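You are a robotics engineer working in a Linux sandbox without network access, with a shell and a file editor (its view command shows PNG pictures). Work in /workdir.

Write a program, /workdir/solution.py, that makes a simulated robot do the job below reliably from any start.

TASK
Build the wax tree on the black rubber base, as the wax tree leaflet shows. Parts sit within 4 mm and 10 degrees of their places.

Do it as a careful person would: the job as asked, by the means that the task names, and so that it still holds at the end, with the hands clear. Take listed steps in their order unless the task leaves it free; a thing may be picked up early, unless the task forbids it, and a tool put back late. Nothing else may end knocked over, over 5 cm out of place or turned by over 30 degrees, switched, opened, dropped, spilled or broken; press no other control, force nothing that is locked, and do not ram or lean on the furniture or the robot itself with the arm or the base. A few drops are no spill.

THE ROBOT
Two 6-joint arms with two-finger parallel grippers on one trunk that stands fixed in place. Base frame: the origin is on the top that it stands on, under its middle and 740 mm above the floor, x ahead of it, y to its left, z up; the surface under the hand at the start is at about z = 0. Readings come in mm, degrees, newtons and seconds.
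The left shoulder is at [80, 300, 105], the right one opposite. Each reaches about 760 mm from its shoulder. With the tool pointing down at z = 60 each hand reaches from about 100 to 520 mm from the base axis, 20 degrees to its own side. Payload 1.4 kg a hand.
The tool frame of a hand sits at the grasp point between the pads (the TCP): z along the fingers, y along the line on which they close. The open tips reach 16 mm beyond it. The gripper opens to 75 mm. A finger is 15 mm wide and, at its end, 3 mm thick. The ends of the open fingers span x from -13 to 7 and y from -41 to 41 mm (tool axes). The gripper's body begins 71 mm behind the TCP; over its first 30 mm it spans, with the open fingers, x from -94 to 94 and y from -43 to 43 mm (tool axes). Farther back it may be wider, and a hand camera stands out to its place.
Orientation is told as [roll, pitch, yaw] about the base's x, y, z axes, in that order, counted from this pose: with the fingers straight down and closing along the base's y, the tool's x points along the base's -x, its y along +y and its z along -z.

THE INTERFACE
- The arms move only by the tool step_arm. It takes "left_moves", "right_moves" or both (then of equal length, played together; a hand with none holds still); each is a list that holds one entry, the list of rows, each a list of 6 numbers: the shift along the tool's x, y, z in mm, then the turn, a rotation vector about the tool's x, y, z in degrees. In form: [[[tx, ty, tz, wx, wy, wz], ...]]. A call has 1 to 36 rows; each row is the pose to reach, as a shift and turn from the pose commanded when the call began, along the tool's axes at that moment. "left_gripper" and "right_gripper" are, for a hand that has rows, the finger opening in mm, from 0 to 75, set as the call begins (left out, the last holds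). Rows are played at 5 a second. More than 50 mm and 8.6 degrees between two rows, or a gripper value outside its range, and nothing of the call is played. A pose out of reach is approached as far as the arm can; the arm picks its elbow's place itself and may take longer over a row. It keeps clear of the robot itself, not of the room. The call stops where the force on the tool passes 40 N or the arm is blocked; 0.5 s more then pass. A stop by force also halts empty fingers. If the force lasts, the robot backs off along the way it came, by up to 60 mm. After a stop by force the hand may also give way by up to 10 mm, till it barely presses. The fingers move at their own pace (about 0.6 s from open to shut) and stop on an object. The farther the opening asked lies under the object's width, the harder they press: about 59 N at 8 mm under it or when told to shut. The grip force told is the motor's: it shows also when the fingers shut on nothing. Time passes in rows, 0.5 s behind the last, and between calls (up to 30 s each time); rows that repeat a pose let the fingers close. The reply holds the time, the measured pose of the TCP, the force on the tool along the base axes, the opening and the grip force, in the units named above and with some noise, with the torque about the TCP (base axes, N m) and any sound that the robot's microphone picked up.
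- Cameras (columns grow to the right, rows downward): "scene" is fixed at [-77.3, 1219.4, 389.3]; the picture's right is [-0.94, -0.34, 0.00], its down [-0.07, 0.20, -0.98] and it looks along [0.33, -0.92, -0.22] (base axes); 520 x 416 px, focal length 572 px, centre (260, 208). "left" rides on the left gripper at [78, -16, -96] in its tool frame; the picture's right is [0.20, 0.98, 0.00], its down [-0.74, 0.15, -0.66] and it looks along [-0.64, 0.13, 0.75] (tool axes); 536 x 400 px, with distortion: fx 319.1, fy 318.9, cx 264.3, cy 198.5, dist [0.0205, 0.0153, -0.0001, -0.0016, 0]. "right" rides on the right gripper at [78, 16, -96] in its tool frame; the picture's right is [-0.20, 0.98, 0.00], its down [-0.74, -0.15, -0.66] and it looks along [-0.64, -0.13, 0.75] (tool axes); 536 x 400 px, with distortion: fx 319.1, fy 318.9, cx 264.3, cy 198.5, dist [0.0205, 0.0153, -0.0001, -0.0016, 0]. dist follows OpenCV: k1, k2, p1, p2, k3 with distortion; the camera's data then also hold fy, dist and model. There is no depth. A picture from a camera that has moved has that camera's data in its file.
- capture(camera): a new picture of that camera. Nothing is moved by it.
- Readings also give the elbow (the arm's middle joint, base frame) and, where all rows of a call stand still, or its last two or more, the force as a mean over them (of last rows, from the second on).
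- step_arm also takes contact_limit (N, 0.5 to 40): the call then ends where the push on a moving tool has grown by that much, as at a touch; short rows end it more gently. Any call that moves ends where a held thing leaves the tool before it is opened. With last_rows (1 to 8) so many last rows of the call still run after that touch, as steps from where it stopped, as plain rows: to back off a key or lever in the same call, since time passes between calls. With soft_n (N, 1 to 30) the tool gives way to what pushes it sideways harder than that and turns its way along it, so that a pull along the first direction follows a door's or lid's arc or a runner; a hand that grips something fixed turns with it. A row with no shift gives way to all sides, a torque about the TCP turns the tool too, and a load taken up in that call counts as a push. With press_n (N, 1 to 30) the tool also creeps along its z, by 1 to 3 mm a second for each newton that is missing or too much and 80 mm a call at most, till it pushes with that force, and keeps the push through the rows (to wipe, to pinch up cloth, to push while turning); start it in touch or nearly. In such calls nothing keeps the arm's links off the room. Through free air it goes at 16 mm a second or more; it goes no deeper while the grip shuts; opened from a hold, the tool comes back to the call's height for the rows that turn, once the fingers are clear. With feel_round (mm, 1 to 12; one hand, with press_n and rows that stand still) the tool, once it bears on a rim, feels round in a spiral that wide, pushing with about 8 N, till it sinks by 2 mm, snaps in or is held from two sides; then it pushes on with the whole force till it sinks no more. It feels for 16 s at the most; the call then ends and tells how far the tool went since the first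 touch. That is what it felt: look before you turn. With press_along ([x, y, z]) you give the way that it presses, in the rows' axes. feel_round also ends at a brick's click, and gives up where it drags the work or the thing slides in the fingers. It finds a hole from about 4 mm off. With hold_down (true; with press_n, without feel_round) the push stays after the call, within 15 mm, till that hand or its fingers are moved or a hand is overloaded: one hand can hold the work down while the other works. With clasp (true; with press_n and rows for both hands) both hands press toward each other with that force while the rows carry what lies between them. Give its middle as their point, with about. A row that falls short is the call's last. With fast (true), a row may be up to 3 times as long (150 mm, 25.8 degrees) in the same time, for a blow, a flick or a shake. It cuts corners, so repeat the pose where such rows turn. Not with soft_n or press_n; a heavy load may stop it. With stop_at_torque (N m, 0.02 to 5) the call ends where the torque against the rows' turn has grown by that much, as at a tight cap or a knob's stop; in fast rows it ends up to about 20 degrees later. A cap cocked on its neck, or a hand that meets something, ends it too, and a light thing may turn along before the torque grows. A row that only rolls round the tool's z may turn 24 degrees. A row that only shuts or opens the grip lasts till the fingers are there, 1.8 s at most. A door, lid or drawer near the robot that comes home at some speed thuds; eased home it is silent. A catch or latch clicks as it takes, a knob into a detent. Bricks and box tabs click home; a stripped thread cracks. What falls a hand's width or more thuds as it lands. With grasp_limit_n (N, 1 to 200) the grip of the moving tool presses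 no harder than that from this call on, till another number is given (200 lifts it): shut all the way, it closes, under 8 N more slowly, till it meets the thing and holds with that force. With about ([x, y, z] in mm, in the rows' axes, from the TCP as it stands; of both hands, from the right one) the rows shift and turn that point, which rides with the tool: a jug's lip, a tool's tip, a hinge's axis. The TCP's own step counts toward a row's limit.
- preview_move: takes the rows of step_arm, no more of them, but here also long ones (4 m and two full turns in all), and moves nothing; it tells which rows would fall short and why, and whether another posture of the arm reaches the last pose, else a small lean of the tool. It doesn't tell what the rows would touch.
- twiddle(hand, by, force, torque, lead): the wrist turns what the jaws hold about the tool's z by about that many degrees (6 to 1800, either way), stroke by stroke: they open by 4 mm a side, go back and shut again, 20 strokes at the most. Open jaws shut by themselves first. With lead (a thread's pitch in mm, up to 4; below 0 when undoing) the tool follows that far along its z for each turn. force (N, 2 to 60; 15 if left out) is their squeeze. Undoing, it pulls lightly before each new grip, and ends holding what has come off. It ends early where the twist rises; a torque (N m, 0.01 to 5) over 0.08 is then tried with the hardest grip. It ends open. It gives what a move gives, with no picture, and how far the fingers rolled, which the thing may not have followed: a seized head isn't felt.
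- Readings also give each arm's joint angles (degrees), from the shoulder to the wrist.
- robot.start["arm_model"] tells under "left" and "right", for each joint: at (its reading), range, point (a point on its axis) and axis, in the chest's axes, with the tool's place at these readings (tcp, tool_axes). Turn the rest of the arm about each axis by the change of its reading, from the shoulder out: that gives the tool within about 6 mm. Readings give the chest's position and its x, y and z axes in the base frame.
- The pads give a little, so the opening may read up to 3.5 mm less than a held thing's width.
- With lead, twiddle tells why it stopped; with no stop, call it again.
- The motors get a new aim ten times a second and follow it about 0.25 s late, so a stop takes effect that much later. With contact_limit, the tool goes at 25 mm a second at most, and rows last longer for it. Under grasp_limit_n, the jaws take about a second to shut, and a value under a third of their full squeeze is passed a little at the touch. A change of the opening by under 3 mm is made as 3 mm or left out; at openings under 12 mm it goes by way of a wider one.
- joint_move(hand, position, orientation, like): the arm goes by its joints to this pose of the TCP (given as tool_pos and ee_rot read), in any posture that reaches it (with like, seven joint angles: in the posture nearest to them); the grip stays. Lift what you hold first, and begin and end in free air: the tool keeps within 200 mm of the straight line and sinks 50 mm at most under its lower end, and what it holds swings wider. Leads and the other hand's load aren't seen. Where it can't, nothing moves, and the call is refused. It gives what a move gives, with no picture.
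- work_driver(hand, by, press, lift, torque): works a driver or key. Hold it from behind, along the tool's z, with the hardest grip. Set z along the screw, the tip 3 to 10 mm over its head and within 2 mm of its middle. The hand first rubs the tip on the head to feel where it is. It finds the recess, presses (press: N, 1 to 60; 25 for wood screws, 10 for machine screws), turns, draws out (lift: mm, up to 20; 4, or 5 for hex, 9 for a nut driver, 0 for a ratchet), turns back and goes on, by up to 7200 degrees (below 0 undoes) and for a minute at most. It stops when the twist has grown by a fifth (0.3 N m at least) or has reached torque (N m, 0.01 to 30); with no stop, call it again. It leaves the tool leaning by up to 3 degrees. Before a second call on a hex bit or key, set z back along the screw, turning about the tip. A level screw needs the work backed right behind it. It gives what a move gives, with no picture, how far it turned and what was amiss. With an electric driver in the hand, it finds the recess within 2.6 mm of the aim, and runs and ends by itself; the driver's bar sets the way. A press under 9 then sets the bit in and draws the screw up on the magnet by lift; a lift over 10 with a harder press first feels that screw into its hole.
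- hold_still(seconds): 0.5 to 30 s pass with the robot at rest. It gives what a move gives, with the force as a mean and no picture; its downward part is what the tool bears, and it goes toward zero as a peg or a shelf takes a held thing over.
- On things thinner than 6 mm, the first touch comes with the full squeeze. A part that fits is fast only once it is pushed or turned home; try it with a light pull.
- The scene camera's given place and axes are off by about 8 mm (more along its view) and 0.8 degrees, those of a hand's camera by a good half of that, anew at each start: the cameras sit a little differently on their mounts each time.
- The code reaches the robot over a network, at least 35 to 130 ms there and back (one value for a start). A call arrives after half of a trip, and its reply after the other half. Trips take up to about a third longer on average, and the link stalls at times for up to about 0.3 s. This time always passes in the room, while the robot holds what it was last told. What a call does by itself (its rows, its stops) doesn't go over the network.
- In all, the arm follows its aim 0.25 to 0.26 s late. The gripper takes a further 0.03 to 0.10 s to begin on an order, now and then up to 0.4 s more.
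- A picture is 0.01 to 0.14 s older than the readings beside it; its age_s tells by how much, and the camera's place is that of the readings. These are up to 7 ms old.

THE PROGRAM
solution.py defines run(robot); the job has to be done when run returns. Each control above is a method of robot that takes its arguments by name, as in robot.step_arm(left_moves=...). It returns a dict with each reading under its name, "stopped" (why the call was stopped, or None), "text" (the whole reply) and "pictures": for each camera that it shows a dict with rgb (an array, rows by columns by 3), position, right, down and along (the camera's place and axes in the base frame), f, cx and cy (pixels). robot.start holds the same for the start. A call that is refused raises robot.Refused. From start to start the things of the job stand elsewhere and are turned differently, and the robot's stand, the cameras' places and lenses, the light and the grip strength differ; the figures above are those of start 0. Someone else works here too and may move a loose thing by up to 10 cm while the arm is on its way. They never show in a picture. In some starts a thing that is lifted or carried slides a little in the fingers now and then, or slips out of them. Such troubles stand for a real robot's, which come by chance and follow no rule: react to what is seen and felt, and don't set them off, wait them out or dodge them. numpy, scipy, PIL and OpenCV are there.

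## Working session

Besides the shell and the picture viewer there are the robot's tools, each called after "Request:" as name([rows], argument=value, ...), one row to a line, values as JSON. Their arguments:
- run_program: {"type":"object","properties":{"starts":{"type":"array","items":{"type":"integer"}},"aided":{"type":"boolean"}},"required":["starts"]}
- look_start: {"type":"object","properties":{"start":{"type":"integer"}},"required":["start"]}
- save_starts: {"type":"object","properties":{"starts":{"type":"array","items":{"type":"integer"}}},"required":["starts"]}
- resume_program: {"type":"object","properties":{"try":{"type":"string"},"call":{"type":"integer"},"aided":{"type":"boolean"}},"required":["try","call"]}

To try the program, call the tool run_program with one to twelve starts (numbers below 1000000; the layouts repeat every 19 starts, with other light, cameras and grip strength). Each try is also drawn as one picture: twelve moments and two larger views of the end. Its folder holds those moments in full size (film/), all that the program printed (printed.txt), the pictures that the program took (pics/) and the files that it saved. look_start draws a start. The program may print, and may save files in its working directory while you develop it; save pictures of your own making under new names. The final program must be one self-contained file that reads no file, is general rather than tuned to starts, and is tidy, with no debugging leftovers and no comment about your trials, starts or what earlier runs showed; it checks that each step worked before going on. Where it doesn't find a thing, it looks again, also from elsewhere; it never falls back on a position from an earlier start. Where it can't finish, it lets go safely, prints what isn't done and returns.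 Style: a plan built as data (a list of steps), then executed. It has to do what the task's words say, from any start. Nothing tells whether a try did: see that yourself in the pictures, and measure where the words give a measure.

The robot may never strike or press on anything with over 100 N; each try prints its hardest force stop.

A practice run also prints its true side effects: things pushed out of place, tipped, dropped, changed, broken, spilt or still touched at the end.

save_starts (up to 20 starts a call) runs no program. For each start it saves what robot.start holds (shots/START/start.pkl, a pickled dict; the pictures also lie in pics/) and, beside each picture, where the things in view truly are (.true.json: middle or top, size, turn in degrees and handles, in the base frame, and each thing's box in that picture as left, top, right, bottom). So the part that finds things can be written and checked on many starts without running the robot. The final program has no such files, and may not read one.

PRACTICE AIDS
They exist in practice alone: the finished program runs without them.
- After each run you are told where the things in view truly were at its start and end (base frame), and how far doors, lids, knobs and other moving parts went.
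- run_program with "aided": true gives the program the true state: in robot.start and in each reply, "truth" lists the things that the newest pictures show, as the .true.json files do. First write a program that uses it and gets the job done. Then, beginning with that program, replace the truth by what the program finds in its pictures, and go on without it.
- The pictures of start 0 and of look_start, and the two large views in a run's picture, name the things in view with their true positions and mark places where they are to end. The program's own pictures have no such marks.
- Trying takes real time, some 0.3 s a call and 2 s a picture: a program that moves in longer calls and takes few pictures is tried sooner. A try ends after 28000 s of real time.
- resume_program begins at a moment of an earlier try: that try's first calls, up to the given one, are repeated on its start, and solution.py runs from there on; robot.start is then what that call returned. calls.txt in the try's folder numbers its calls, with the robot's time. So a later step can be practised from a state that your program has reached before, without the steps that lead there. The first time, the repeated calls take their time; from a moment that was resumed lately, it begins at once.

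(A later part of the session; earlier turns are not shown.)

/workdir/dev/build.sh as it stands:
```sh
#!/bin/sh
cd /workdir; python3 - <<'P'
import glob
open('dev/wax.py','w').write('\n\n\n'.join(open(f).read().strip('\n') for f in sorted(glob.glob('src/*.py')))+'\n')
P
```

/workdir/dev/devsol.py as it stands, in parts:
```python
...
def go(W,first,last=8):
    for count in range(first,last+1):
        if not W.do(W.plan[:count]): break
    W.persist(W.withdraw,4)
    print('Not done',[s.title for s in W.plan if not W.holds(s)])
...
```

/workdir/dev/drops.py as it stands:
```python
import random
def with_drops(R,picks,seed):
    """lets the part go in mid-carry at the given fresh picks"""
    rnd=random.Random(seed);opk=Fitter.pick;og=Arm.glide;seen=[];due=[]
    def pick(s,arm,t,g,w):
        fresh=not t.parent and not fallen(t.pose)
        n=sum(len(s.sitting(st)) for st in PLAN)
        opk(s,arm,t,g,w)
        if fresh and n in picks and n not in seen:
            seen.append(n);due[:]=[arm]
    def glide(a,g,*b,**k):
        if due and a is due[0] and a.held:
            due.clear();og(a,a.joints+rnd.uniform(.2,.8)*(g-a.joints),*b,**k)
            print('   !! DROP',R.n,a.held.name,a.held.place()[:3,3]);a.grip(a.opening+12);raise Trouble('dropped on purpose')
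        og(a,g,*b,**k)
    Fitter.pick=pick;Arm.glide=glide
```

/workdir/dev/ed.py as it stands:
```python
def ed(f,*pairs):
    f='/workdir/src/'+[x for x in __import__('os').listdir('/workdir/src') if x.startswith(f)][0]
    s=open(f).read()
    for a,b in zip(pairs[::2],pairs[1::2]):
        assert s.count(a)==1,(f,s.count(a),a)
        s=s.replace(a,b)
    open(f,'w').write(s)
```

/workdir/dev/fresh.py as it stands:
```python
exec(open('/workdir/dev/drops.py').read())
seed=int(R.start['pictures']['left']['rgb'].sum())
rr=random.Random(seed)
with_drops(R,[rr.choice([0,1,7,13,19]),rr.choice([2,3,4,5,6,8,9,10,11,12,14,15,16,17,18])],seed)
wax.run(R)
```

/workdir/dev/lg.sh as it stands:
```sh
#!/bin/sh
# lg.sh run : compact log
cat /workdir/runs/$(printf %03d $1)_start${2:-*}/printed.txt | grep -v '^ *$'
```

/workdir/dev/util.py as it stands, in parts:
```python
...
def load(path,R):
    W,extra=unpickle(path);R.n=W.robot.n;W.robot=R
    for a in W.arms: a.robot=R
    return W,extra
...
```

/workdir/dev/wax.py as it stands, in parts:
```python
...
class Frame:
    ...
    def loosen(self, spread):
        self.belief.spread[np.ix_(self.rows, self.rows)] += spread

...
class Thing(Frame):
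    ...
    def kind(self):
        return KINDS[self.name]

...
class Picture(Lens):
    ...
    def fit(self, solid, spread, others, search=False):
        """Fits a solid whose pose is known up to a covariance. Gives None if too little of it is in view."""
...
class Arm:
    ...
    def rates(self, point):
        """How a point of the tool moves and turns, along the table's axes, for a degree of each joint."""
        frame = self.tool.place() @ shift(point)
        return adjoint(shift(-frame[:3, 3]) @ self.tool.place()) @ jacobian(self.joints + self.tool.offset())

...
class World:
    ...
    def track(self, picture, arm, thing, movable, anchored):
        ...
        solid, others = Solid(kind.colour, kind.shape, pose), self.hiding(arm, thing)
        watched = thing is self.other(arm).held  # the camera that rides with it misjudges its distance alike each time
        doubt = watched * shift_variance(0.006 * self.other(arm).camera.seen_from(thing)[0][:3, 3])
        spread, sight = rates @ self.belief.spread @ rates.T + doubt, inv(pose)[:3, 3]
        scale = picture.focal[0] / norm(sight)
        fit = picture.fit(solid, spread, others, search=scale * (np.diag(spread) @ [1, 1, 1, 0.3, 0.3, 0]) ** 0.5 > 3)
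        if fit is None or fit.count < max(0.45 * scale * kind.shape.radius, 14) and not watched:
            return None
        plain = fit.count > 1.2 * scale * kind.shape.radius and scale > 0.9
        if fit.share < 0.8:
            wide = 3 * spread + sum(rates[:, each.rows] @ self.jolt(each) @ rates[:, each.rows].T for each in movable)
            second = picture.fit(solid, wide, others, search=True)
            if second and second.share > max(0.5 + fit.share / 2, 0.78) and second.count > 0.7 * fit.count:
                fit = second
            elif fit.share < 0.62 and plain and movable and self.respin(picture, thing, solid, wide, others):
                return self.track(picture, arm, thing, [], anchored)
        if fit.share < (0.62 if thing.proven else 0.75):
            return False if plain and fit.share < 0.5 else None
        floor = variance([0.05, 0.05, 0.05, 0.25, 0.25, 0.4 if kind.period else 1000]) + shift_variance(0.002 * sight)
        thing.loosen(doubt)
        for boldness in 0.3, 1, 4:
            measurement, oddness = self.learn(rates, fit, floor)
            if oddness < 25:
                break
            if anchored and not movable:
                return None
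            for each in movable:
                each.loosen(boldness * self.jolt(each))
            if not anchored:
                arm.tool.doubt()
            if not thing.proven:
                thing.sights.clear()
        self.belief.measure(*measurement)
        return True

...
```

```bash
cd /workdir/dev; OMP_NUM_THREADS=1 python tt.py 38 51 386 480 | cut -c1-250 | grep -v -E 'nudge|glide|error' | head -130
```

```text
387 r TRUE W(2,-1,67)2/0 ri 1/8 3/2 5/7 0/7 -1/5
 in seat [ 0.63 -0.39 5.26 -1.43 -0.66 2.42]
388 l TRUE W(2,-1,67)2/0 ri 1/8 3/2 5/7 0/7 -1/5
 in seat [ 0.13 -0.38 5.42 -1.42 0.2 2.43]
 grip (np.float64(11.3),) 11.8 0.0
 grip (np.float64(20.0),) 19.8 0.0
391 r TRUE W(2,-1,67)2/0 ri 1/8 3/8 5/7 0/7 -1/5
 in seat [ 0.13 -0.53 -2.06 -1.22 14.89 2.98]
392 l TRUE W(2,-1,67)2/0 ri 1/8 3/8 5/7 0/7 -1/5
 in seat [ 0.15 -0.55 -2.03 -1.22 14.96 2.99]
394 r TRUE W(2,-1,67)2/0 ri 1/8 3/8 5/7 0/7 -1/5
 in seat [-0.28 -0.5 -1.97 -1.73 13.51 2.19]
395 l TRUE W(2,-1,67)2/0 ri 1/8 3/8 5/7 0/7 -1/5
 in seat [-0.28 -0.51 -1.96 -1.75 13.55 2.19]
PICK 395 left ring(346.8,52.7,39.2 y4 l13.8 e13 m0) width 6 tilt 45
400 l TRUE W(2,-1,67)2/0 ri 1/8 3/8 5/7 0/7 -1/5
402 l TRUE W(2,-1,67)2/0 ri 1/8 3/8 5/7 0/7 -1/5
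404 l TRUE W(2,-1,67)2/0 ri 1/8 3/8 5/7 0/7 -1/5
406 l TRUE W(2,-1,67)2/0 ri 1/8 3/8 5/7 0/7 -1/5
 grip (0,) 8.0 24.0
408 l TRUE W(2,-1,67)2/0 ri 3/8 4/8 7/7 1/3 1/8
 grip (0,) 7.6 42.6
412 l TRUE W(3,-1,67)4/0 ri 4/8 1/6 13/8 3/0 5/7
in hand [-0.89 0.77 1.13 2.17 -0.25 0.11]
415 l TRUE W(3,-1,67)4/0 ri 4/8 0/4 13/8 3/0 5/7
 in seat [-0.08 -1.2 54.48 0.27 -0.94 -0.64]
418 l TRUE W(3,-1,67)4/0 ri 4/8 0/4 13/8 3/0 5/7
 in seat [ 0.46 -1.04 54.37 0.31 -1.24 -0.78]
419 r TRUE W(3,-1,67)4/0 ri 4/8 0/4 13/8 3/0 5/7
 in seat [ 0.43 -1.09 54.44 0.33 -1.21 -0.82]
421 l TRUE W(3,-1,67)4/0 ri 4/8 1/3 13/8 3/0 5/7
 in seat [ 0.63 -0.22 14.18 -0.74 -0.86 -0.25]
422 r TRUE W(3,-1,67)4/0 ri 4/8 1/3 13/8 3/0 5/7
 in seat [ 0.6 -0.24 14.19 -0.72 -0.85 -0.29]
424 l TRUE W(3,-1,67)4/0 ri 4/8 1/3 13/8 3/0 5/7
 in seat [ 0.85 -0.12 11.5 -0.48 -0.84 -0.27]
425 r TRUE W(3,-1,67)4/0 ri 4/8 1/3 13/8 3/0 5/7
 in seat [ 0.83 -0.14 11.51 -0.47 -0.82 -0.29]
427 l TRUE W(3,-1,67)4/0 ri 4/8 1/3 13/8 3/0 5/7
 in seat [ 1. -0.33 11.21 -0.45 -0.88 -0.45]
428 r TRUE W(3,-1,67)4/0 ri 4/8 1/3 13/8 3/0 5/7
 in seat [ 0.98 -0.33 11.22 -0.45 -0.86 -0.47]
430 l TRUE W(3,-1,67)4/0 ri 4/8 1/3 13/8 3/0 5/7
 in seat [-0.16 -0.46 12.42 -0.69 -0.59 -0.59]
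431 r TRUE W(3,-1,67)4/0 ri 4/8 1/3 13/8 3/0 5/7
 in seat [-0.17 -0.47 12.42 -0.68 -0.58 -0.6 ]
433 l TRUE W(3,-1,67)4/0 ri 4/8 2/3 13/8 3/0 5/7
 in seat [-0.33 -1.22 12.5 -1.19 -0.52 -0.06]
434 r TRUE W(3,-1,67)4/0 ri 4/8 2/3 13/8 3/0 5/7
 in seat [-0.35 -1.22 12.5 -1.18 -0.51 -0.07]
436 l TRUE W(3,-1,67)4/0 ri 4/8 2/3 13/8 3/0 5/7
 in seat [ 0.29 -0.54 12.8 -1.05 -0.68 0.05]
437 r TRUE W(3,-1,67)4/0 ri 4/8 2/3 13/8 3/0 5/7
 in seat [ 0.28 -0.55 12.8 -1.04 -0.67 0.04]
 SINK 8.0 [-0. 1.28 -0.01 -0.02 -0.02 0.02] F [-0.7 0.7 1.4]
439 l TRUE W(2,-3,67)4/5 ri 4/7 2/2 13/11 3/11 4/9
 in seat [ 0.05 0.7 6.71 -4.33 0.77 0.01]
440 r TRUE W(2,-3,67)4/5 ri 4/7 2/2 13/11 3/11 4/9
 in seat [-0.25 0.6 6.84 -4.38 0.86 -0.03]
442 l TRUE W(3,-1,67)4/0 ri 4/8 2/3 13/8 2/7 5/7
 in seat [ 1.23 -1.25 13.08 -0.51 -1.23 -0.15]
443 r TRUE W(3,-1,67)4/0 ri 4/8 2/3 13/8 2/7 5/7
 in seat [ 0.97 -1.36 13.19 -0.53 -1.17 -0.17]
444 l TRUE W(3,-1,67)4/0 ri 4/8 2/3 13/8 2/7 5/7
 in seat [ 1.54 -1.2 13.02 -0.42 -1.51 -0.09]
445 r TRUE W(3,-1,67)4/0 ri 4/8 2/3 13/8 2/7 5/7
 in seat [ 1.51 -1.22 13.04 -0.42 -1.48 -0.1 ]
447 l TRUE W(3,-1,67)4/0 ri 4/8 2/3 13/8 2/7 5/7
 in seat [-0.16 -0.39 12.29 -0.23 -0.99 -0.16]
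448 r TRUE W(3,-1,67)4/0 ri 4/8 2/3 13/8 2/7 5/7
 in seat [-0.18 -0.4 12.29 -0.22 -0.98 -0.16]
450 l TRUE W(3,-1,67)4/0 ri 4/8 2/3 13/8 2/7 5/7
 in seat [ 0.33 -0.74 12.56 -0.66 -1.12 0.56]
451 r TRUE W(3,-1,67)4/0 ri 4/8 2/3 13/8 2/7 5/7
 in seat [ 0.32 -0.75 12.57 -0.66 -1.1 0.56]
 SINK 7.8 [-0.08 0.96 -0.04 0.08 0.02 -0.01] F [ 0.2 0.6 -1.2]
453 l TRUE W(3,-1,67)4/0 ri 4/8 2/2 13/8 2/7 5/7
 in seat [ 0.03 0.19 6.77 0.2 -0.73 0.76]
454 r TRUE W(3,-1,67)4/0 ri 4/8 2/2 13/8 2/7 5/7
 in seat [-0.09 0.15 6.8 0.19 -0.69 0.74]
 SINK 2.0 [ 0.02 0.15 0.01 -0.01 -0. -0. ] F [-0.5 1.1 0.1]
456 l TRUE W(3,-2,67)4/2 ri 4/7 2/2 13/9 2/9 5/7
 in seat [ 0.16 0.71 6.53 -1.34 -0.53 1.08]
457 r TRUE W(3,-2,67)4/2 ri 4/7 2/2 13/9 2/9 5/7
 in seat [ 0.02 0.66 6.58 -1.37 -0.47 1.03]
459 l TRUE W(3,-1,67)4/0 ri 4/8 2/3 13/8 2/7 5/7
 in seat [ 0.99 -0.79 14.1 -0.82 -1.96 0.96]
460 r TRUE W(3,-1,67)4/0 ri 4/8 2/3 13/8 2/7 5/7
 in seat [ 0.91 -0.82 14.13 -0.83 -1.91 0.94]
461 l TRUE W(3,-1,67)4/0 ri 4/8 2/3 13/8 2/7 5/7
 in seat [ 1.14 -0.77 14.05 -0.85 -1.86 1.05]
462 r TRUE W(3,-1,67)4/0 ri 4/8 2/3 13/8 2/7 5/7
 in seat [ 1.04 -0.67 14.08 -0.86 -1.92 0.71]
464 l TRUE W(3,-1,67)4/0 ri 4/8 2/3 13/8 2/7 5/7
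 in seat [ 0.38 -0.94 12.9 -0.61 -1.6 0.66]
465 r TRUE W(3,-1,67)4/0 ri 4/8 2/3 13/8 2/7 5/7
 in seat [ 0.32 -0.97 12.92 -0.61 -1.57 0.65]
467 l TRUE W(3,-1,67)4/0 ri 4/8 2/3 13/8 2/7 5/7
 in seat [ 0.38 -0.56 12.92 -0.35 -1.61 0.47]
468 r TRUE W(3,-1,67)4/0 ri 4/8 2/3 13/8 2/7 5/7
 in seat [ 0.36 -0.57 12.93 -0.35 -1.59 0.46]
 SINK 8.1 [-0.07 1.32 0.01 -0. -0.02 -0.02] F [ 0.1 0.6 -0.5]
470 l TRUE W(3,-1,67)5/0 ri 4/8 1/2 13/8 2/7 5/7
 in seat [-0.64 0.59 5.13 0.57 -1.07 -0.51]
471 r TRUE W(3,-1,67)5/0 ri 4/8 1/2 13/8 2/7 5/7
 in seat [-0.74 0.55 5.17 0.55 -1.01 -0.51]
 grip (np.float64(10.899999999999999),) 10.6 0.0
 grip (np.float64(19.6),) 19.8 0.1
474 l TRUE W(3,-1,67)5/0 ri 5/7 2/70 13/8 3/7 5/7
 in seat [-0.75 0.54 0.01 0.53 -1.02 -0.51]
475 r TRUE W(3,-1,67)5/0 ri 5/7 2/70 13/8 3/7 5/7
 in seat [-0.75 0.54 0.05 0.54 -1.01 -0.52]
477 l TRUE W(3,-1,67)5/0 ri 5/7 2/70 13/8 3/7 5/7
478 r TRUE W(3,-1,67)5/0 ri 5/7 2/70 13/8 3/7 5/7
Trying again: the ring is not where it should be.
479 l TRUE W(3,-1,67)5/0 ri 5/7 2/70 13/8 3/7 5/7
480 r TRUE W(3,-1,67)5/0 ri 5/7 2/70 13/8 3/7 5/7
```

```bash
cd /workdir; cat src/h_pilot.py; cat src/j_plan.py
```

```text
# ---------------------------------------------------------------- getting about

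def posture(reach, height, yaw, tilt):
    return inverse(shift(reach * X) @ grasp_pose(height, yaw, tilt))


def view_postures():
    ahead = np.array([posture(*choice) for choice in grid(range(130, 560, 60), range(70, 330, 50), (-50, -25, 0, 25, 50),
                                                           range(-20, 71, 15))])
    ahead = ahead[leeway(ahead) > 4]
    swings = np.random.default_rng(0).uniform(0, 20, len(ahead))
    return np.vstack([ahead + np.outer(swings + first, SWING) for first in range(-120, 120, 20)])


TUCKED, ALOFT, VIEWS = posture(150, 180, 0, 14), posture(300, 340, 0, 55), view_postures()
MAST = np.array([(-0.25 * z, 0, z, 55) for z in range(20, 500, 60)])
COLUMNS = np.array([(x, y, z, 45) for x, y, _ in FEET.values() for z in (20, 60, 100)])
LINK_BALLS = np.array([(*np.maximum(1 - np.abs(np.arange(4) - at), 0), radius) for at, radius in  # as blends of the joints' places
                       [(0.6, 50), (0.8, 50), (1, 70), (1.2, 65), (1.4, 55), (1.6, 50), (1.8, 47), (2, 47), (2.5, 45), (3, 45)]])
HAND_BALLS = np.array([(85, 0, -100, 30), (35, 0, -110, 30), (-45, 0, -130, 50), (-85, 0, -166, 45)]
                      + [(x, side * y, z, r) for side in (-1, 1)
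                         for x, y, z, r in [(-5, 38, -2, 20), (-20, 35, -45, 40), (-60, 30, -75, 45)]])
HAND_WIRE, FINGER_WIRES = HAND.wire(30), {side: shape.wire(14) for side, shape in FINGERS.items()}
TABLE = grid(range(0, 620, 40), range(-480, 740, 40), [20])


def hand_wire(opening):
    return np.vstack([HAND_WIRE] + [wire + side * opening / 2 * Y for side, wire in FINGER_WIRES.items()])


class Pilot(World):
    """Moves the arms clear of all things, and points their cameras."""

    LEAFLET_FOOT = 460  # till the leaflet is found, it is taken to stand right behind the parts and all across the table
    OTHER_JOB = (300, 450)  # tall things may stand this far ahead, and this far to the right of the base
    MOST_VIEWS = 45

    def __init__(self, robot):
        super().__init__(robot)
        self.dice = np.random.default_rng(0)

    @staticmethod
    def arm_balls(arm, joints=None):
        joints = arm.joints if joints is None else joints
        links = LINK_BALLS[:, :4] @ carry(arm.foot.place(), forward(joints)[1])
        return np.r_[np.c_[links, LINK_BALLS[:, 4]], np.c_[carry(arm.poses(joints), HAND_BALLS[:, :3]), HAND_BALLS[:, 3]]]

    def obstacles(self, skipped=()):
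        return np.vstack([MAST, COLUMNS] + [thing.balls() for thing in self.things if thing not in skipped])

    def load_balls(self, arm):
        balls = np.vstack([np.zeros((0, 4))] + [thing.balls() for thing in self.load(arm)])
        return np.c_[carry(inv(arm.tool.place()), balls[:, :3]), balls[:, 3]]

    def clearance(self, arm, joints, opening, balls, load=True):
        """For each posture, the distance of hand, load and forearm from the nearest of some balls; 60 at the most."""
        local = carry(inv(arm.poses(joints)), balls[:, :3])
        near = (np.abs(local - [-8, 0, -75]) - balls[:, 3:] < [172, 130, 185]).all(-1)
        points, gaps = local[near], np.full(near.shape, np.inf)
        folded = np.c_[points[:, 0], np.abs(points[:, 1]) - opening / 2, points[:, 2]]
        from_fingers = np.maximum(FINGERS[1].distance(folded), norm(np.maximum(folded * [1, -1, 1] - [6.4, 0, 15], 0), axis=1))
        gaps[near] = np.min([from_fingers, HAND.distance(points)]
                            + [norm(points - ball[:3], axis=1) - ball[3] for ball in self.load_balls(arm) if load], axis=0)
        knots = carry(arm.foot.place(), forward(joints)[1])
        for ball in LINK_BALLS:
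            gaps = np.minimum(gaps, cdist(ball[:4] @ knots, balls[:, :3]) - ball[4])
        return np.minimum((gaps - balls[:, 3]).min(1), 60)

    def corners(self, arm, joints, opening, load=True):
        balls = [ball[:3] + ball[3] * np.r_[np.eye(3), -np.eye(3)] for ball in self.load_balls(arm) if load]
        return carry(arm.poses(joints), np.vstack([hand_wire(opening)] + balls))

    def room(self, corners):
        """How far hands are from the leaflet, from where the next job may be, and from the robot's back."""
        x, y, z = np.moveaxis(corners, -1, 0)
        leaflet = (corners - self.LEAFLET_FOOT * X) @ SHEET[:3, 2]
        for found in self.loose('leaflet')[-1:]:
            leaflet = LEAFLET.distance(carry(inv(found.pose), corners.reshape(-1, 3))).reshape(x.shape)
        base = max([thing.pose[1, 3] for thing in self.loose('base')], default=FEET['left'][1])
        other_job = np.maximum(self.OTHER_JOB[0] - x, y - base + self.OTHER_JOB[1])
        return np.minimum(np.minimum(leaflet, other_job), x + 120).min(-1)

    def route(self, arm, goal, opening, balls):
        """The postures through which the way to a goal is short and clear, and many postures along that way."""
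        ends = np.array([arm.joints, goal])
        stops = [*ends, *arm.trail[-6:], *(TUCKED + np.outer(self.dice.uniform(0, 30) + np.arange(-105, 90, 30), SWING))]
        for joints in *ends, ends.mean(0):
            stops += [joints + share * (toward - joints) * (1 - SWING) for toward in (ALOFT, TUCKED) for share in (0.2, 0.5, 1)]
            stops += [raised(joints, 40), raised(joints, 100), joints + 20 * SWING, joints - 20 * SWING, joints - 15 * SHOULDER]
        stops = np.array(stops)
        counts = 2 + (norm((stops[:, None] - stops) * [1, 1, 1, 0.7, 0.5, 0.3], axis=-1) / 2).astype(int)

        def margins(way):
            corners = self.corners(arm, way, opening)
            return np.c_[self.clearance(arm, way, opening, balls), corners[..., 2].min(1) - Ground.CLUTTER - 6,
                         self.room(corners), 4 * leeway(way)]

        def risk(way):
            left = margins(way)
            return np.inf if (left < least).any() else (np.maximum(28 - left[:, :3], 0) ** 2).sum() / 15

        costs, ways, least = counts + 5.0, {}, np.minimum(margins(ends).min(0), 12) - 4
        while True:
            before, legs, last = dijkstra(costs, indices=0, return_predecessors=True)[1], [], 1
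            if before[last] < 0:
                raise Trouble(f'the {arm.side} arm has no free way')
            while last:
                legs.insert(0, (before[last], last))
                last = before[last]
            if all(leg in ways for leg in legs):
                return [stops[last] for _, last in legs], np.vstack([ways[leg] for leg in legs])
            for leg in set(legs) - set(ways):
                ways[leg] = np.linspace(*stops[list(leg)], counts[leg])
                costs[leg] += risk(ways[leg])

    def drive(self, arm, goal, opening=None):
        """Takes an arm to a posture, round the things and the other arm."""
        balls = np.r_[self.obstacles(self.load(arm)), self.arm_balls(self.other(arm))]
        for joints in self.route(arm, goal, max(arm.opening, opening or 0), balls)[0]:
            arm.trail.append(arm.joints)
            arm.glide(joints, opening)

    def travel(self, arm, goal, opening=None):
        """Takes an arm to a posture; the other arm folds up and swings aside first if it is in the way."""
        other, width = self.other(arm), max(arm.opening, opening or 0)
        way = np.vstack([self.route(arm, goal, width, self.obstacles(self.load(arm)))[1], raised(goal, -50)])

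        def gap(joints):
            return self.clearance(arm, way, width, self.arm_balls(other, joints)).min()

        if gap(other.joints) < 50:
            self.drive(other, max(TUCKED + np.outer([0, 30, 60, 90], SWING) * np.sign(other.stand[1, 3]), key=gap))
        self.drive(arm, goal, opening)

    @staticmethod
    def in_sight(arm, views, points, radius):
        """For each posture and point: whether a ball there is in plain view past the open fingers, and the way to it."""
        cameras, lens = arm.poses(views) @ arm.camera.pose, arm.lens
        back = inv(arm.camera.pose)
        hand = [Solid('black', shape, back @ shift(side * 37.5 * Y)) for side, shape in FINGERS.items()]
        free = cv2.distanceTransform(np.pad(1 - lens.paint(hand + [Solid('black', PALM, back)]), 1), cv2.DIST_L2, 3)
        seen = carry(inv(cameras).astype(np.float32), points.astype(np.float32))
        pixels = seen[..., :2] / np.maximum(seen[..., 2:], 1) * lens.focal + lens.centre + 1
        column, row = np.moveaxis(np.clip(pixels, 0, lens.size + 1).astype(int), -1, 0)
        return free[row, column] * seen[..., 2] > radius * lens.focal[0], points - cameras[:, None, :3, 3]

    def coverage(self, arm, views, things):
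        """How well, from 0 to 1, each posture shows each spot of the table, and each of some things from a new side."""
        plain, ways = self.in_sight(arm, views, np.vstack([TABLE] + [thing.middle() for thing in things]), 22)
        far = norm(ways, axis=-1)
        shares = plain * np.clip((420 - far) / 130, 0, 1) * np.clip(-2.5 * ways[..., 2] / far - 0.8, 0, 1)
        for i, thing in enumerate(things, len(TABLE)):
            for before in thing.misses + thing.sights * (not thing.checked) if self.oriented(arm) else self.bearings:
                shares[:, i] *= ways[:, i] @ before < (Thing.APART - 0.02) * far[:, i]
        return shares

    def best_view(self, arm, views, merits, balls):
        """The posture of the highest merit that is well clear of all things and has a way to it, and that merit."""
        for batch in np.array_split(np.argsort(-merits)[:1500], 15):
            corners = self.corners(arm, views[batch], 75)
            clear = (self.clearance(arm, views[batch], 75, balls) > 40) & (self.room(corners) > 25)
            for i in batch[clear & (corners[..., 2].min(1) > 85) & (merits[batch] > 0)][:1]:
                with suppress(Trouble):
                    self.route(arm, views[i], 75, balls)
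                    return merits[i], views[i]
        return 0, None

    def survey(self, found, views=MOST_VIEWS):
        """Looks over the table till `found()` holds and no thing is in doubt; first where things were lost or are known to be."""
        fresh = np.ones(len(TABLE))
        for _ in range(views):
            doubtful = [thing for thing in self.things if (thing.misses or not thing.checked) and len(thing.misses) < 3
                        and not isinstance(thing.parent, Tool) and not any(below.misses for below in thing.stack()[1:])]
            if found() and not any(thing.proven for thing in doubtful) and all(map(self.oriented, self.arms)):
                break
            landmarks = [thing for thing in self.things if thing.proven and not thing.kind.foot]
            anchors = self.losses or [thing.middle() for thing in self.things if thing.proven] or [self.arms[0].tool.place()[:3, 3]]
            away = norm((TABLE[:, None] - anchors)[..., :2], axis=-1).min(1)
            weights = np.r_[fresh / (1 + (away / 130) ** 4) * (not found()), [3 + 12 * thing.proven for thing in doubtful]]
            options = []
            for arm in self.arms if self.loose('base') else self.arms[:1]:
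                stride = norm((VIEWS - arm.joints) * [1, 1, 1, 0.5, 0.5, 0.3], axis=1)
                some = (stride > 12) & (self.dice.random(len(VIEWS)) < 0.33)
                if self.oriented(arm):
                    merits = self.coverage(arm, VIEWS[some], doubtful) @ weights * (0.3 if arm.held else 1)
                else:
                    merits = self.coverage(arm, VIEWS[some], landmarks)[:, len(TABLE):].sum(1) * 30
                balls = np.r_[self.obstacles(self.load(arm)), self.arm_balls(self.other(arm), TUCKED)]
                options.append((*self.best_view(arm, VIEWS[some], merits / (1 + (stride[some] / 70) ** 2), balls), arm))
            merit, view, arm = max(options, key=lambda option: option[0])
            if not merit:
                break
            self.travel(arm, view, None if arm.held else 75)
            covered = self.coverage(arm, arm.joints[None], doubtful)[0] * self.oriented(arm)
            verdicts, eye = self.look(arm, explore=True), arm.camera.place()[:3, 3]
            fresh *= 1 - 0.8 * covered[:len(TABLE)]
            for thing in itertools.compress(doubtful, covered[len(TABLE):] > 0.5):
                if thing.parent:  # it may be hidden by the rest of the tree
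                    thing.note(thing.misses or thing.sights, eye)
                elif thing not in verdicts:
                    self.judge(thing, False, eye)
        for thing in [thing for thing in self.things if not thing.proven]:
            self.forget(thing)

    def watch(self, arm, point, goal):
        """Brings the other camera to where it sees a point from the side while an arm works there; gives its arm or none."""
        other = self.other(arm)
        views = np.vstack([other.joints, VIEWS])
        plain, ways = (a[:, 0] for a in self.in_sight(other, views, point[None], 42))
        far, sight = norm(ways, axis=1), unit(point - (arm.poses(goal) @ arm.camera.pose)[:3, 3])
        merits = plain * norm(np.cross(unit(ways), sight), axis=1) ** 2 / np.maximum(far, 220)
        solids = [solid._replace(pose=arm.poses(goal) @ inv(arm.tool.place()) @ solid.pose) for solid in arm.solids()]
        solids += [Solid('', thing.kind.shape, thing.place()) for thing in self.things if thing is not arm.held]
        for spot in point, point + 12 * Z:
            hidden = np.zeros(plain.sum(), bool)
            for _, shape, pose in solids:
                hidden |= np.isfinite(shape.hit(carry(inv(pose), spot), -unit(ways[plain]) @ pose[:3, :3]))
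            merits[plain] *= 1 - 0.5 * hidden
        merits /= 1 + norm(views - other.joints, axis=1) ** 0.5 / 25
        balls = np.r_[self.obstacles(), self.arm_balls(arm), self.arm_balls(arm, goal)]
        merit, view = self.best_view(other, views, merits, balls)
        if merit and norm(view - other.joints) > 0:
            self.drive(other, view, 75)
        return [other] if merit else []
# ---------------------------------------------------------------- the job

Step = namedtuple('Step', 'title part count level seats play')
Step.__doc__ = """Sets some parts of one kind. The seats are poses on the part of the trunk at that level, where the base is
at 0. A part that is twisted by more than the play gets straightened."""

CUPS = [spoke @ shift([0, CUP_CIRCLE, 3.4]) for spoke in SPOKES]
PLAN = [
    Step('set the sprue button into the base', 'button', 1, 0, [shift(8.1 * Z)], 60),
    Step('set the first wheel on the button', 'wheel', 1, 1, [shift(30 * Z) @ turn(yaw * Z) for yaw in range(0, 72, 6)], 8),
    Step('set the rings into the first wheel', 'ring', 5, 2, CUPS, 7),
    Step('set the second wheel on the first', 'wheel', 1, 2, [shift(46 * Z)], 4),
    Step('set the crescents into the second wheel', 'crescent', 5, 3, CUPS, 7),
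    Step('set the third wheel on the second', 'wheel', 1, 3, [shift(46 * Z)], 4),
    Step('set the drops into the third wheel', 'drop', 5, 4, CUPS, 7),
    Step('set the star on top', 'star', 1, 4, [shift(46 * Z) @ spoke for spoke in SPOKES], 7),
]


class Builder(Fitter):
    """Works through a plan, and sets right what goes wrong on the way."""

    SPARE_TRIES, TOUCH_UPS, DEAD_ENDS = 25, 2, 3

    def __init__(self, robot, plan):
        super().__init__(robot)
        self.plan, self.touch_ups, self.dead_ends, self.reopened = plan, Counter(), Counter(), set()

    def trunk(self):
        """The base and the parts that are stacked on its axis, from below."""
        bases = sorted(self.loose('base'), key=lambda base: (len(self.borne(base)), len(base.sights)))[-1:]
        parts = [thing for base in bases for thing in self.borne(base) if not thing.kind.foot]
        return bases + sorted(parts, key=lambda thing: len(thing.stack()))

    def seats(self, step):
        """A step's seats. All along the trunk they are in line with the first wheel."""
        trunk = self.trunk()
        return [Seat(parent, pose, step.play, trunk[2] if step.count == 1 and step.level > 2 else None)
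                for parent in trunk[step.level:][:1] for pose in step.seats]

    def cover(self, step):
        """The parts of the trunk that lie over a step's parts."""
        return self.trunk()[step.level + 1 + (step.count == 1):]

    def sitting(self, step):
        """The parts that a step has set so far, with their seats."""
        seats = self.seats(step)
        return {thing: min(seats, key=lambda seat: seat.distance(thing))
                for thing in self.things if seats and thing.parent is seats[0].parent and thing.name == step.part}

    def free(self, step):
        taken = self.sitting(step).values()
        return [seat for seat in self.seats(step) if len(taken) < step.count and not any(seat.pose is each.pose for each in taken)]

    def holds(self, step):
        return sum(seat.holds(thing) for thing, seat in self.sitting(step).items()) == step.count

    def askew(self, step):
        """The parts of a step that are worth setting right, with their seats. One that is not home gets twice the tries,
        and one that is out of bounds is worth taking a single part off the tree again."""
        cover = self.cover(step)
        if cover and (self.borne(cover[0]) or step.title in self.reopened or self.holds(step)):
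            return {}
        return {thing: seat for thing, seat in self.sitting(step).items()
                if self.touch_ups[thing] < self.TOUCH_UPS * (abs(seat.offset(thing).twist) > step.play if seat.has_home(thing) else 2)}

    def supply(self, step):
        """The parts off the tree that may serve in a step. A wheel that bears patterns belongs to their tier."""
        patterns = [each.part for each in self.plan if each.level == step.level + 1]
        things = [thing for thing in self.things if thing.name == step.part and thing.proven and not thing.stack()[1:]]
        return ([thing for thing in things if any(each.name in patterns for each in self.borne(thing))]
                or [thing for thing in things if not self.borne(thing)])

    def missing(self, steps):
        """What has yet to be found for some steps."""
        wanted = Counter(['base'] + [step.part for step in steps for _ in range(step.count)])
        return wanted - Counter(thing.name for thing in self.things if thing.proven and (thing.parent or not thing.misses))

    def outlook(self, step, seat):
        """How awkward the patterns of the later steps will be if this step's part goes into a seat."""
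        cost = 0
        for later in self.plan:
            if later.count > 1 and self.loose(later.part):
                parts = sorted(self.loose(later.part), key=lambda thing: thing.pose[0, 3])
                thing, tier = parts[len(parts) // 2], seat.pose @ shift(46 * (later.level - step.level - 1) * Z)
                transfers = self.transfers(thing, thing.pose, [Seat(seat.parent, tier @ pose) for pose in later.seats])
                cost += sum(min(transfer.cost, 60) ** 2 / 30 for transfer in transfers)
        return cost

    def rescue(self, step, thing):
        """The next transfer for a part that is hard to bring. It may go by way of the table, or another may make room for it."""
        sitting, free = self.sitting(step), self.free(step)
        moves = {tenant: cheapest(self.transfers(tenant, tenant.place(), free)) for tenant in sitting}
        seats = free + [seat._replace(tenant=tenant) for tenant, seat in sitting.items() if moves[tenant].cost < self.AWKWARD]
        best = cheapest(self.transfers(thing, thing.place(), seats) + [self.relay(thing, seats)])
        return moves.get(best.seat and best.seat.tenant, best)

    def choose(self, step):
        """The next transfer: the easiest where there is a choice, and the hardest first where all have to be made."""
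        things = self.supply(step)
        best = cheapest(self.rescue(step, thing) for thing in things if thing.kind.foot and fallen(thing.pose))
        if best.cost < np.inf:
            return best
        table = [self.transfers(thing, thing.place(), self.free(step)) for thing in things]
        by_seat, by_thing = ([best for best in map(cheapest, rows) if best.cost < self.AWKWARD] for rows in (zip(*table), table))
        if not by_seat:
            return cheapest(self.rescue(step, thing) for thing in things)
        if step.count > 1:
            return max(by_seat + by_thing, key=lambda transfer: transfer.cost)
        return min(by_seat, key=lambda transfer: transfer.cost + (len(by_seat) > 1 and self.outlook(step, transfer.seat)))

    def places_for(self, thing, steps):
        return [seat for step in steps if thing in self.supply(step) and not self.cover(step) for seat in self.free(step)]

    def removal(self):
        """The transfer that takes the top of the trunk down to the table."""
        top = self.trunk()[-1]
        return cheapest(self.transfers(top, top.place(), self.rests(top, np.eye(4))))

    def bring(self, step):
        """Brings one of a step's parts; what covers its seats has to come off first."""
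        transfer = NO_TRANSFER
        if self.supply(step) and self.cover(step):
            transfer = self.removal()
        elif self.supply(step) and self.free(step):
            transfer = self.choose(step)
        if transfer.cost == np.inf:
            self.dead_ends[step.title] += 1
            raise Trouble(f'no way is seen to {step.title}')
        self.move(*transfer[1:])

    def touch_up(self, step):
        """Makes a move to set one of a step's parts right, if that is called for and can be done. Tells whether it did."""
        for thing, seat in self.askew(step).items():
            if self.cover(step):
                self.reopened.add(step.title)
                transfer = self.removal()
                if transfer.cost < self.AWKWARD:
                    self.move(*transfer[1:])
                return True
            home, grips = seat.has_home(thing), list(self.grips(thing.kind, thing.place()))
            transfer, = self.transfers(thing, thing.place(), [seat], grips[:1] if home and thing.kind.foot else grips)
            if transfer.cost < (self.AWKWARD if home else np.inf):
                self.touch_ups[thing] += 1
                (self.straighten if home else self.move)(*transfer[1:])
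                return True
        return False

    def advance(self, steps):
        """Makes the next move that some steps need. Tells whether they need none."""
        due = [step for step in steps if len(self.sitting(step)) < step.count][:1]
        for arm in self.arms:
            if arm.held:
                self.deliver(arm, self.places_for(arm.held, due))
                return False
        for step in steps:
            if step in due:
                self.bring(step)
                return False
            if self.touch_up(step):
                return False
        return True

    def recover(self):
        """Gets the hands clear after a mishap, feels whether they still hold anything, and looks for what is gone."""
        for arm in self.arms:
            if arm.held:
                arm.grip(0)
                arm.held.loosen(self.jolt(arm.held))
                if arm.opening < 2:
                    self.lose(arm, self.places_for(arm.held, self.plan))
            balls = self.obstacles(self.load(arm))
            if self.clearance(arm, arm.joints[None], arm.opening, balls)[0] < 15 or arm.tool.place()[2, 3] < 70:
                arm.lift(45)
            self.look(arm, explore=True)
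        self.survey(lambda: not self.missing(self.plan), self.MOST_VIEWS // 5)

    def persist(self, action, tries):
        """Repeats an action till it succeeds, and recovers from its troubles. Tells whether it did."""
        for _ in range(tries):
            try:
                if action():
                    return True
            except (Trouble, self.robot.Refused) as trouble:
                print(f'Trying again: {trouble}.')
                with suppress(Trouble, self.robot.Refused):
                    self.recover()
        return False

    def take_stock(self):
        self.survey(lambda: self.loose('leaflet') and not self.missing(self.plan))
        return not self.missing(self.plan)

    def do(self, steps):
        """Does the last of some steps, and sees to it that the earlier ones still hold."""
        def attempt():
            hopeful = [step for step in steps if self.dead_ends[step.title] < self.DEAD_ENDS]
            self.survey(lambda: not self.missing(hopeful), self.MOST_VIEWS // (3 if any(map(self.supply, hopeful)) else 1))
            if not self.missing(self.plan):
                self.losses.clear()
            return self.advance(hopeful)

        return self.persist(attempt, steps[-1].count + self.SPARE_TRIES)

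    def withdraw(self):
        """Puts down what a hand still holds, and folds the arms."""
        for arm in self.arms:
            if arm.held:
                self.deliver(arm, [])
            self.travel(arm, TUCKED)
        return True

    def build(self):
        """Gives the steps that are not done."""
        for arm in self.arms:
            arm.settle()
            self.look(arm, explore=True)
        self.persist(self.take_stock, 3)
        for count in range(1, len(self.plan) + 1):
            if not self.do(self.plan[:count]):
                break
        self.persist(self.withdraw, 4)
        return [step for step in self.plan if not self.holds(step)]


def run(robot):
    undone = Builder(robot, PLAN).build()
    for step in undone:
        print(f'Not done: {step.title}.')
    if not undone:
        print('The wax tree stands as the leaflet shows it.')
```

```bash
cd /workdir; python - <<'E'
import cv2,glob,numpy as np
d='runs/038_start51/'
ims=[]
for n in (419,422,434,471):
    f=glob.glob(d+f'o_{n:04d}*')[0];im=cv2.imread(f);print(im.shape)
    h,w=im.shape[:2]
    ims.append(cv2.resize(im[h-400:h-40,60:420],None,fx=2.5,fy=2.5,interpolation=cv2.INTER_CUBIC))
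cv2.imwrite('v/a.png',np.vstack([np.hstack(ims[:2]),np.hstack(ims[2:])]))
E
```

```text
(800, 1072, 3)
(800, 1072, 3)
(800, 1072, 3)
(800, 1072, 3)
```

View /workdir/v/a.png

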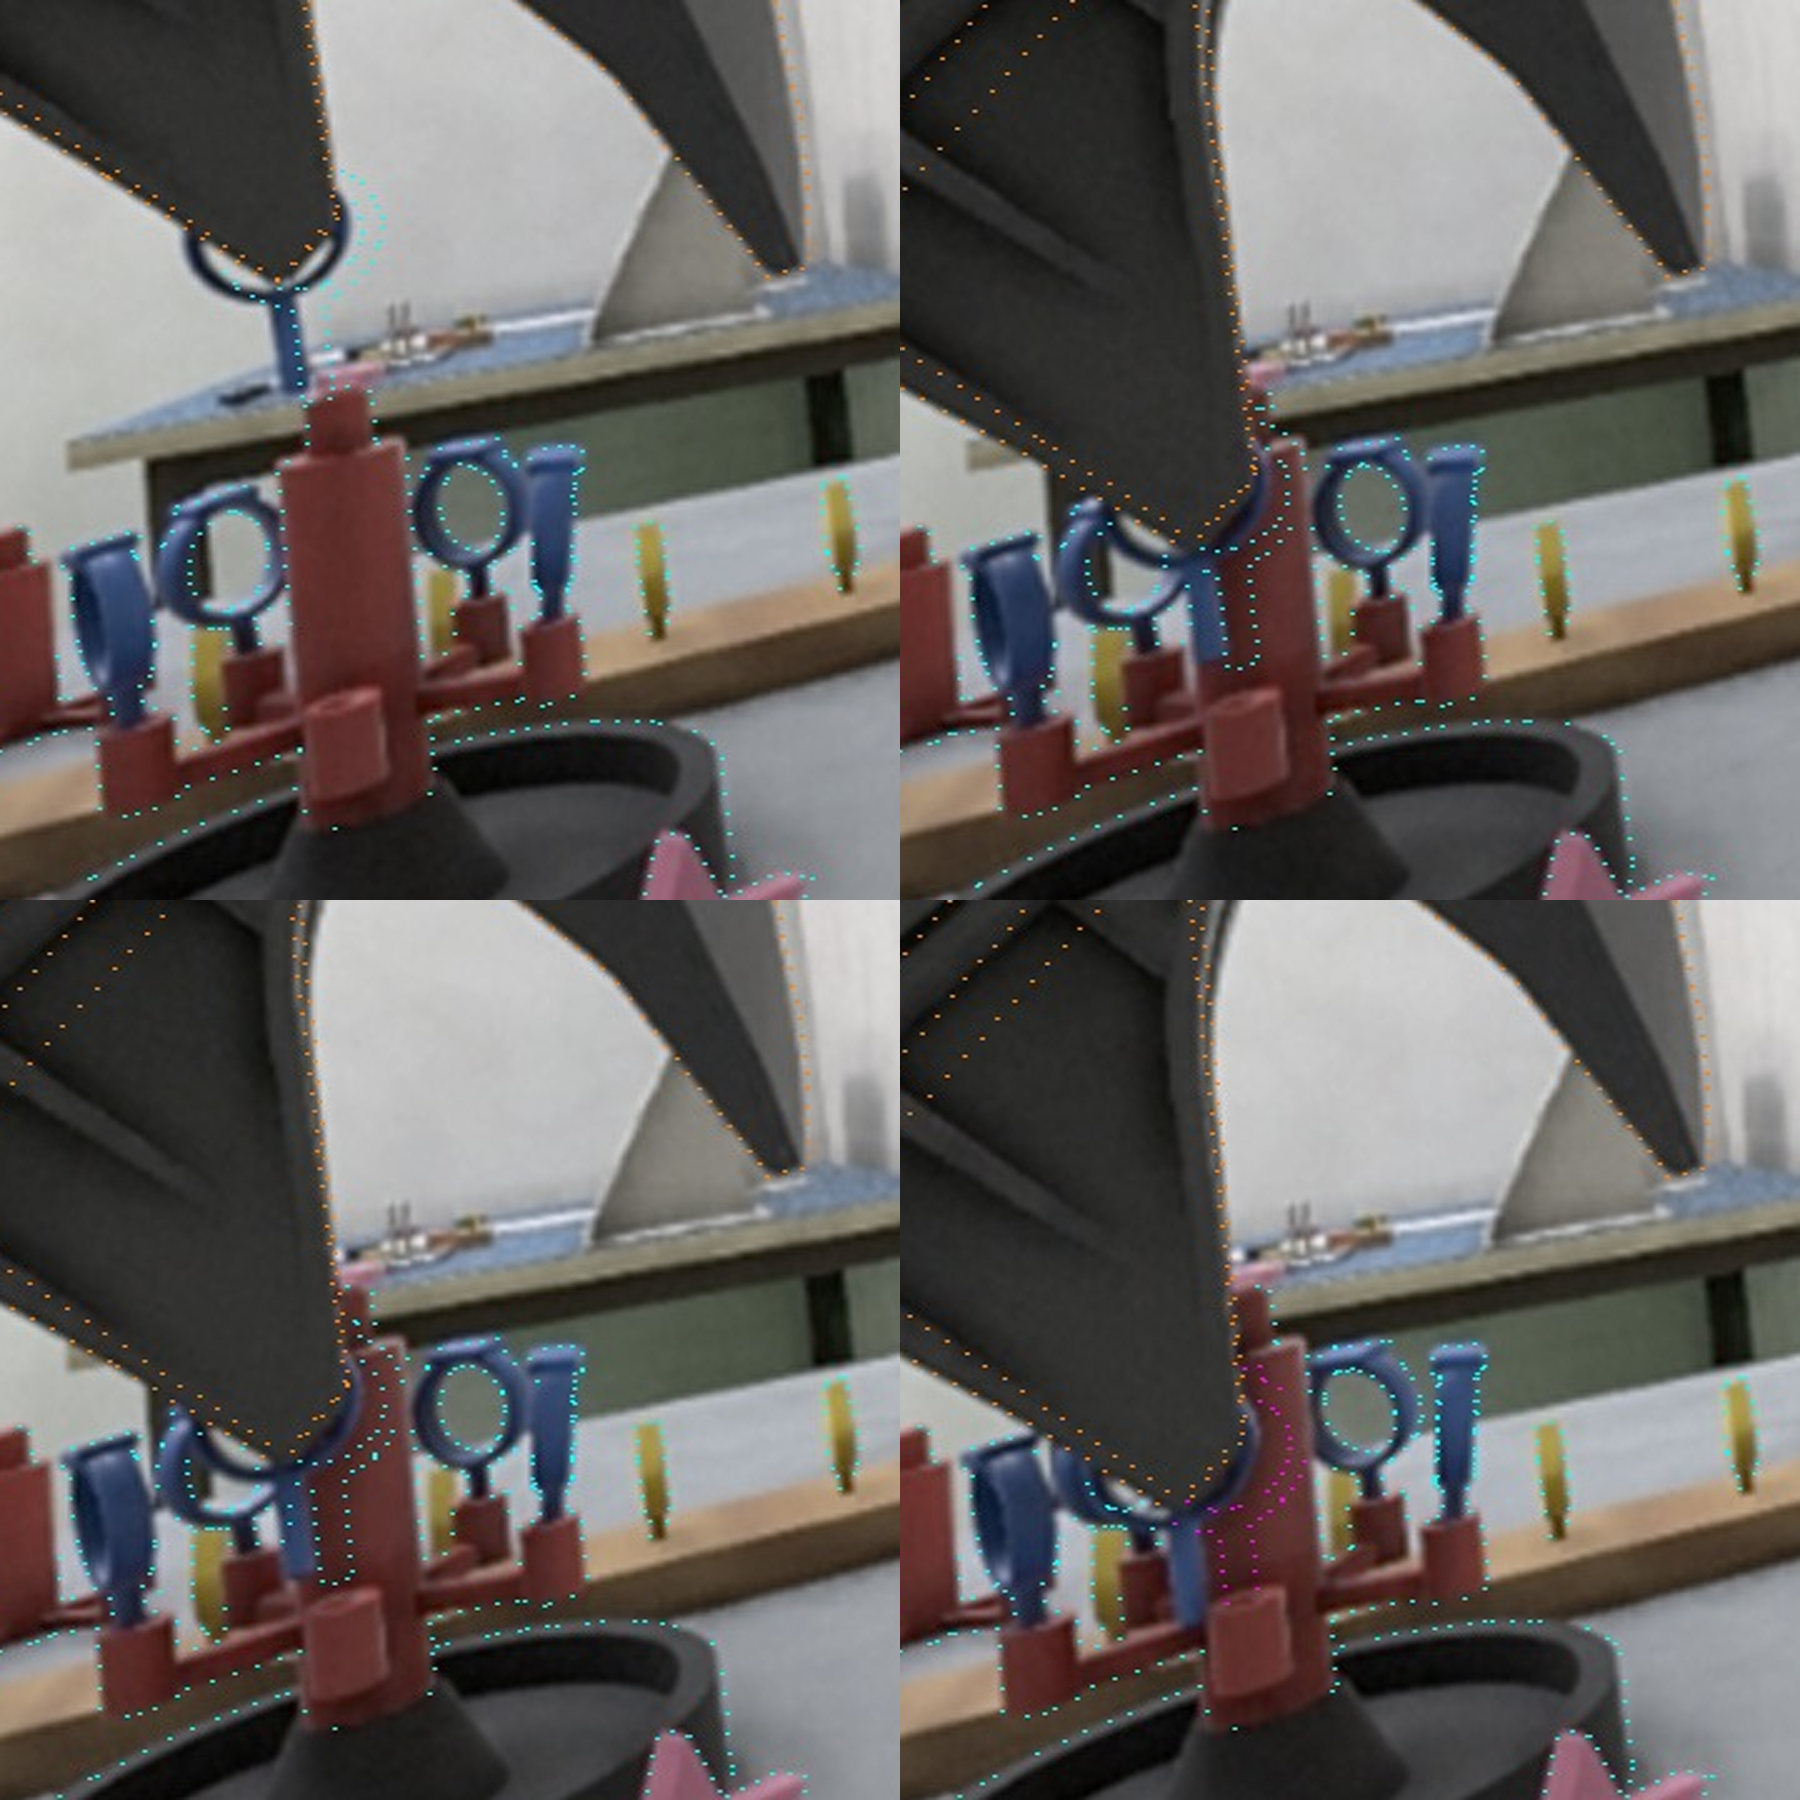

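```bash
cd /workdir; cat dev/resume.py; cat > dev/e40.py <<'E'
from ed import ed
ed('g_', '''        plain = fit.count > 1.2 * scale * kind.shape.radius and scale > 0.9
        if fit.share < 0.8:
            wide = 3 * spread + sum(rates[:, each.rows] @ self.jolt(each) @ rates[:, each.rows].T for each in movable)
''', '''        plain = fit.count > 1.2 * scale * kind.shape.radius and scale > 0.9
        jolts = {each: self.jolt(each) for each in movable} or ({thing: 30 * doubt} if watched and plain else {})
        if fit.share < 0.8:
            wide = 3 * spread + sum(rates[:, each.rows] @ jolt @ rates[:, each.rows].T for each, jolt in jolts.items())
''', '''            if anchored and not movable:
                return None
            for each in movable:
                each.loosen(boldness * self.jolt(each))
''', '''            if anchored and not jolts:
                return None
            for each, jolt in jolts.items():
                each.loosen(boldness * jolt)
''')
E
cd dev && python e40.py && cd .. && sh dev/build.sh
cat > dev/resume.py <<'E'
W,_=load('/workdir/runs/038_start51/ck_395.pkl',R); go(W,3,3)
E
echo "wax.run(R)" > dev/fresh.py; sed -n '390,398p' runs/038_start51/calls.txt; grep -n 'def load' -A22 dev/util.py
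```

```text
import glob
t=R.start['time_s']
for run,ck,first in [('030_start50',678,5),('030_start47',53,1),('030_start53',460,5),('030_start46',1216,8),('030_start51',92,2)]:
    W,_=unpickle(f'/workdir/runs/{run}/ck_{ck}.pkl')
    if all(norm(np.subtract(a.angles,R.start[a.side+'_joint angles']))<1.5 for a in W.arms): break
else: raise Exception('no checkpoint')
print('RESUME',run,ck)
W,_=load(f'/workdir/runs/{run}/ck_{ck}.pkl',R)
if run=="030_start50":
    og=Arm.glide;ol=Arm.lift;skip=[1]
    def glide(a,g,*b,**k):
        if skip and a.held: skip.clear();print("SKIPPED UPRIGHT");return
        og(a,g,*b,**k)
    Arm.glide=glide
if run=="030_start51": W.losses=[np.array([370,152,100.])];W.recover();print([desc(t) for t in W.things if t.name=="wheel"])
go(W,first,first if run!="030_start51" else 6)
390 417.0 s step_arm
391 417.1 s capture
392 417.3 s capture
393 419.6 s step_arm
394 419.7 s capture
395 419.9 s capture
396 424.7 s step_arm
397 426.7 s step_arm
398 430.4 s step_arm
54:def load(path,R):
55-    W,extra=unpickle(path);R.n=W.robot.n;W.robot=R
56-    for a in W.arms: a.robot=R
57-    return W,extra
58-def tree(W):
59-    o=[]
60-    for st in PLAN:
61-        sit=sorted(W.sitting(st).items(),key=lambda p:heading(p[1].pose[:3,3]))
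62-        if sit: o.append(st.part[:2]+' '+' '.join((lambda f:f"{f.twist:+.0f}/{f.tilt:.0f}"+(f"(b{f.beside:.1f} h{f.height:.1f})" if max(f.beside,abs(f.height))>1.5 else ''))(seat.offset(t))+'?'*len(t.misses) for t,seat in sit))
63-    print('TREE',' | '.join(o))
64-def instrument(R,every=True):
65-    ol=World.look;oln=World.learn;ot=World.track;notes=[]
66-    def learn(s,rates,fit,floor):
67-        o=oln(s,rates,fit,floor);notes.append(f'{fit.share:.2f}/{fit.count}/{o[1]:.0f}');return o
68-    def track(s,p,arm,t,*a):
69-        M,H=t.seen_from(arm.camera);sg=np.sqrt(np.linalg.eigvalsh((H@s.belief.spread@H.T)[:2,:2])[-1])
70-        n=len(notes);r=ot(s,p,arm,t,*a)
71-        if len(notes)>n and t.kind.foot and sg>5: notes[-1]+=f'~{sg:.0f}'
72-        if len(notes)>n: notes[-1]=t.name[:2]+('*' if t.parent and not isinstance(t.parent,Thing) else '')+notes[-1]
73-        elif r is False: notes.append(t.name[:2]+'MISS')
74-        return r
75-    def look(s,arm,explore=False,steady=()):
76-        notes.clear();before=list(s.things);seen=ol(s,arm,explore,steady)
```

Request:
resume_program(try="038_start51", call=395, aided=true)

```text
start 51: the program ran to its end; ended at 662 s after 191 calls; force stops 0; side effects: none; picture: runs/039_start51/film.png
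truly, at the start (base frame, mm): rubber sprue base middle [349.0, 88.0, 13.0], turned -100.0 degrees; wax sprue button middle [191.0, -34.0, 21.0], turned -41.0 degrees; wax runner wheel middle [140.0, 201.0, 29.0], turned -47.0 degrees; wax ring pattern middle [136.0, -158.0, 24.0], turned -87.0 degrees; wax ring pattern middle [182.0, -155.0, 24.0], turned -87.0 degrees; wax runner wheel middle [232.0, 328.0, 29.0], turned 63.0 degrees; wax crescent pattern middle [133.0, -108.0, 20.0], turned -87.0 degrees; wax crescent pattern middle [179.0, -105.0, 20.0], turned -87.0 degrees; wax crescent pattern middle [225.0, -103.0, 20.0], turned -87.0 degrees; wax crescent pattern middle [271.0, -101.0, 20.0], turned -87.0 degrees; wax crescent pattern middle [317.0, -98.0, 20.0], turned -87.0 degrees; wax runner wheel middle [384.0, 316.0, 29.0], turned 95.0 degrees; wax drop pattern middle [258.0, 197.0, 24.0], turned -87.0 degrees; wax drop pattern middle [304.0, 199.0, 24.0], turned -87.0 degrees; wax drop pattern middle [350.0, 201.0, 24.0], turned -87.0 degrees; wax drop pattern middle [395.0, 203.0, 24.0], turned -87.0 degrees
truly, at the end (base frame, mm): rubber sprue base middle [349.0, 88.0, 13.0], turned -100.0 degrees; wax sprue button middle [349.0, 88.0, 29.0], turned 0.0 degrees; wax runner wheel middle [140.0, 201.0, 29.0], turned -47.0 degrees; wax ring pattern middle [363.0, 114.0, 60.0], turned -30.0 degrees; wax ring pattern middle [320.0, 76.0, 60.0], turned -64.0 degrees; wax ring pattern middle [328.0, 109.0, 60.0], turned -138.0 degrees; wax ring pattern middle [379.0, 82.0, 60.0], turned -99.0 degrees; wax ring pattern middle [351.0, 57.0, 60.0], turned 4.0 degrees; wax runner wheel middle [232.0, 328.0, 29.0], turned 63.0 degrees; wax crescent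 pattern middle [134.0, -109.0, 20.0], turned -87.0 degrees; wax crescent pattern middle [179.0, -106.0, 20.0], turned -87.0 degrees; wax crescent pattern middle [271.0, -101.0, 20.0], turned -87.0 degrees; wax crescent pattern middle [317.0, -98.0, 20.0], turned -87.0 degrees; wax runner wheel middle [352.0, 87.0, 67.0], turned 76.0 degrees; wax drop pattern middle [258.0, 197.0, 24.0], turned -87.0 degrees; wax drop pattern middle [304.0, 199.0, 24.0], turned -87.0 degrees
```

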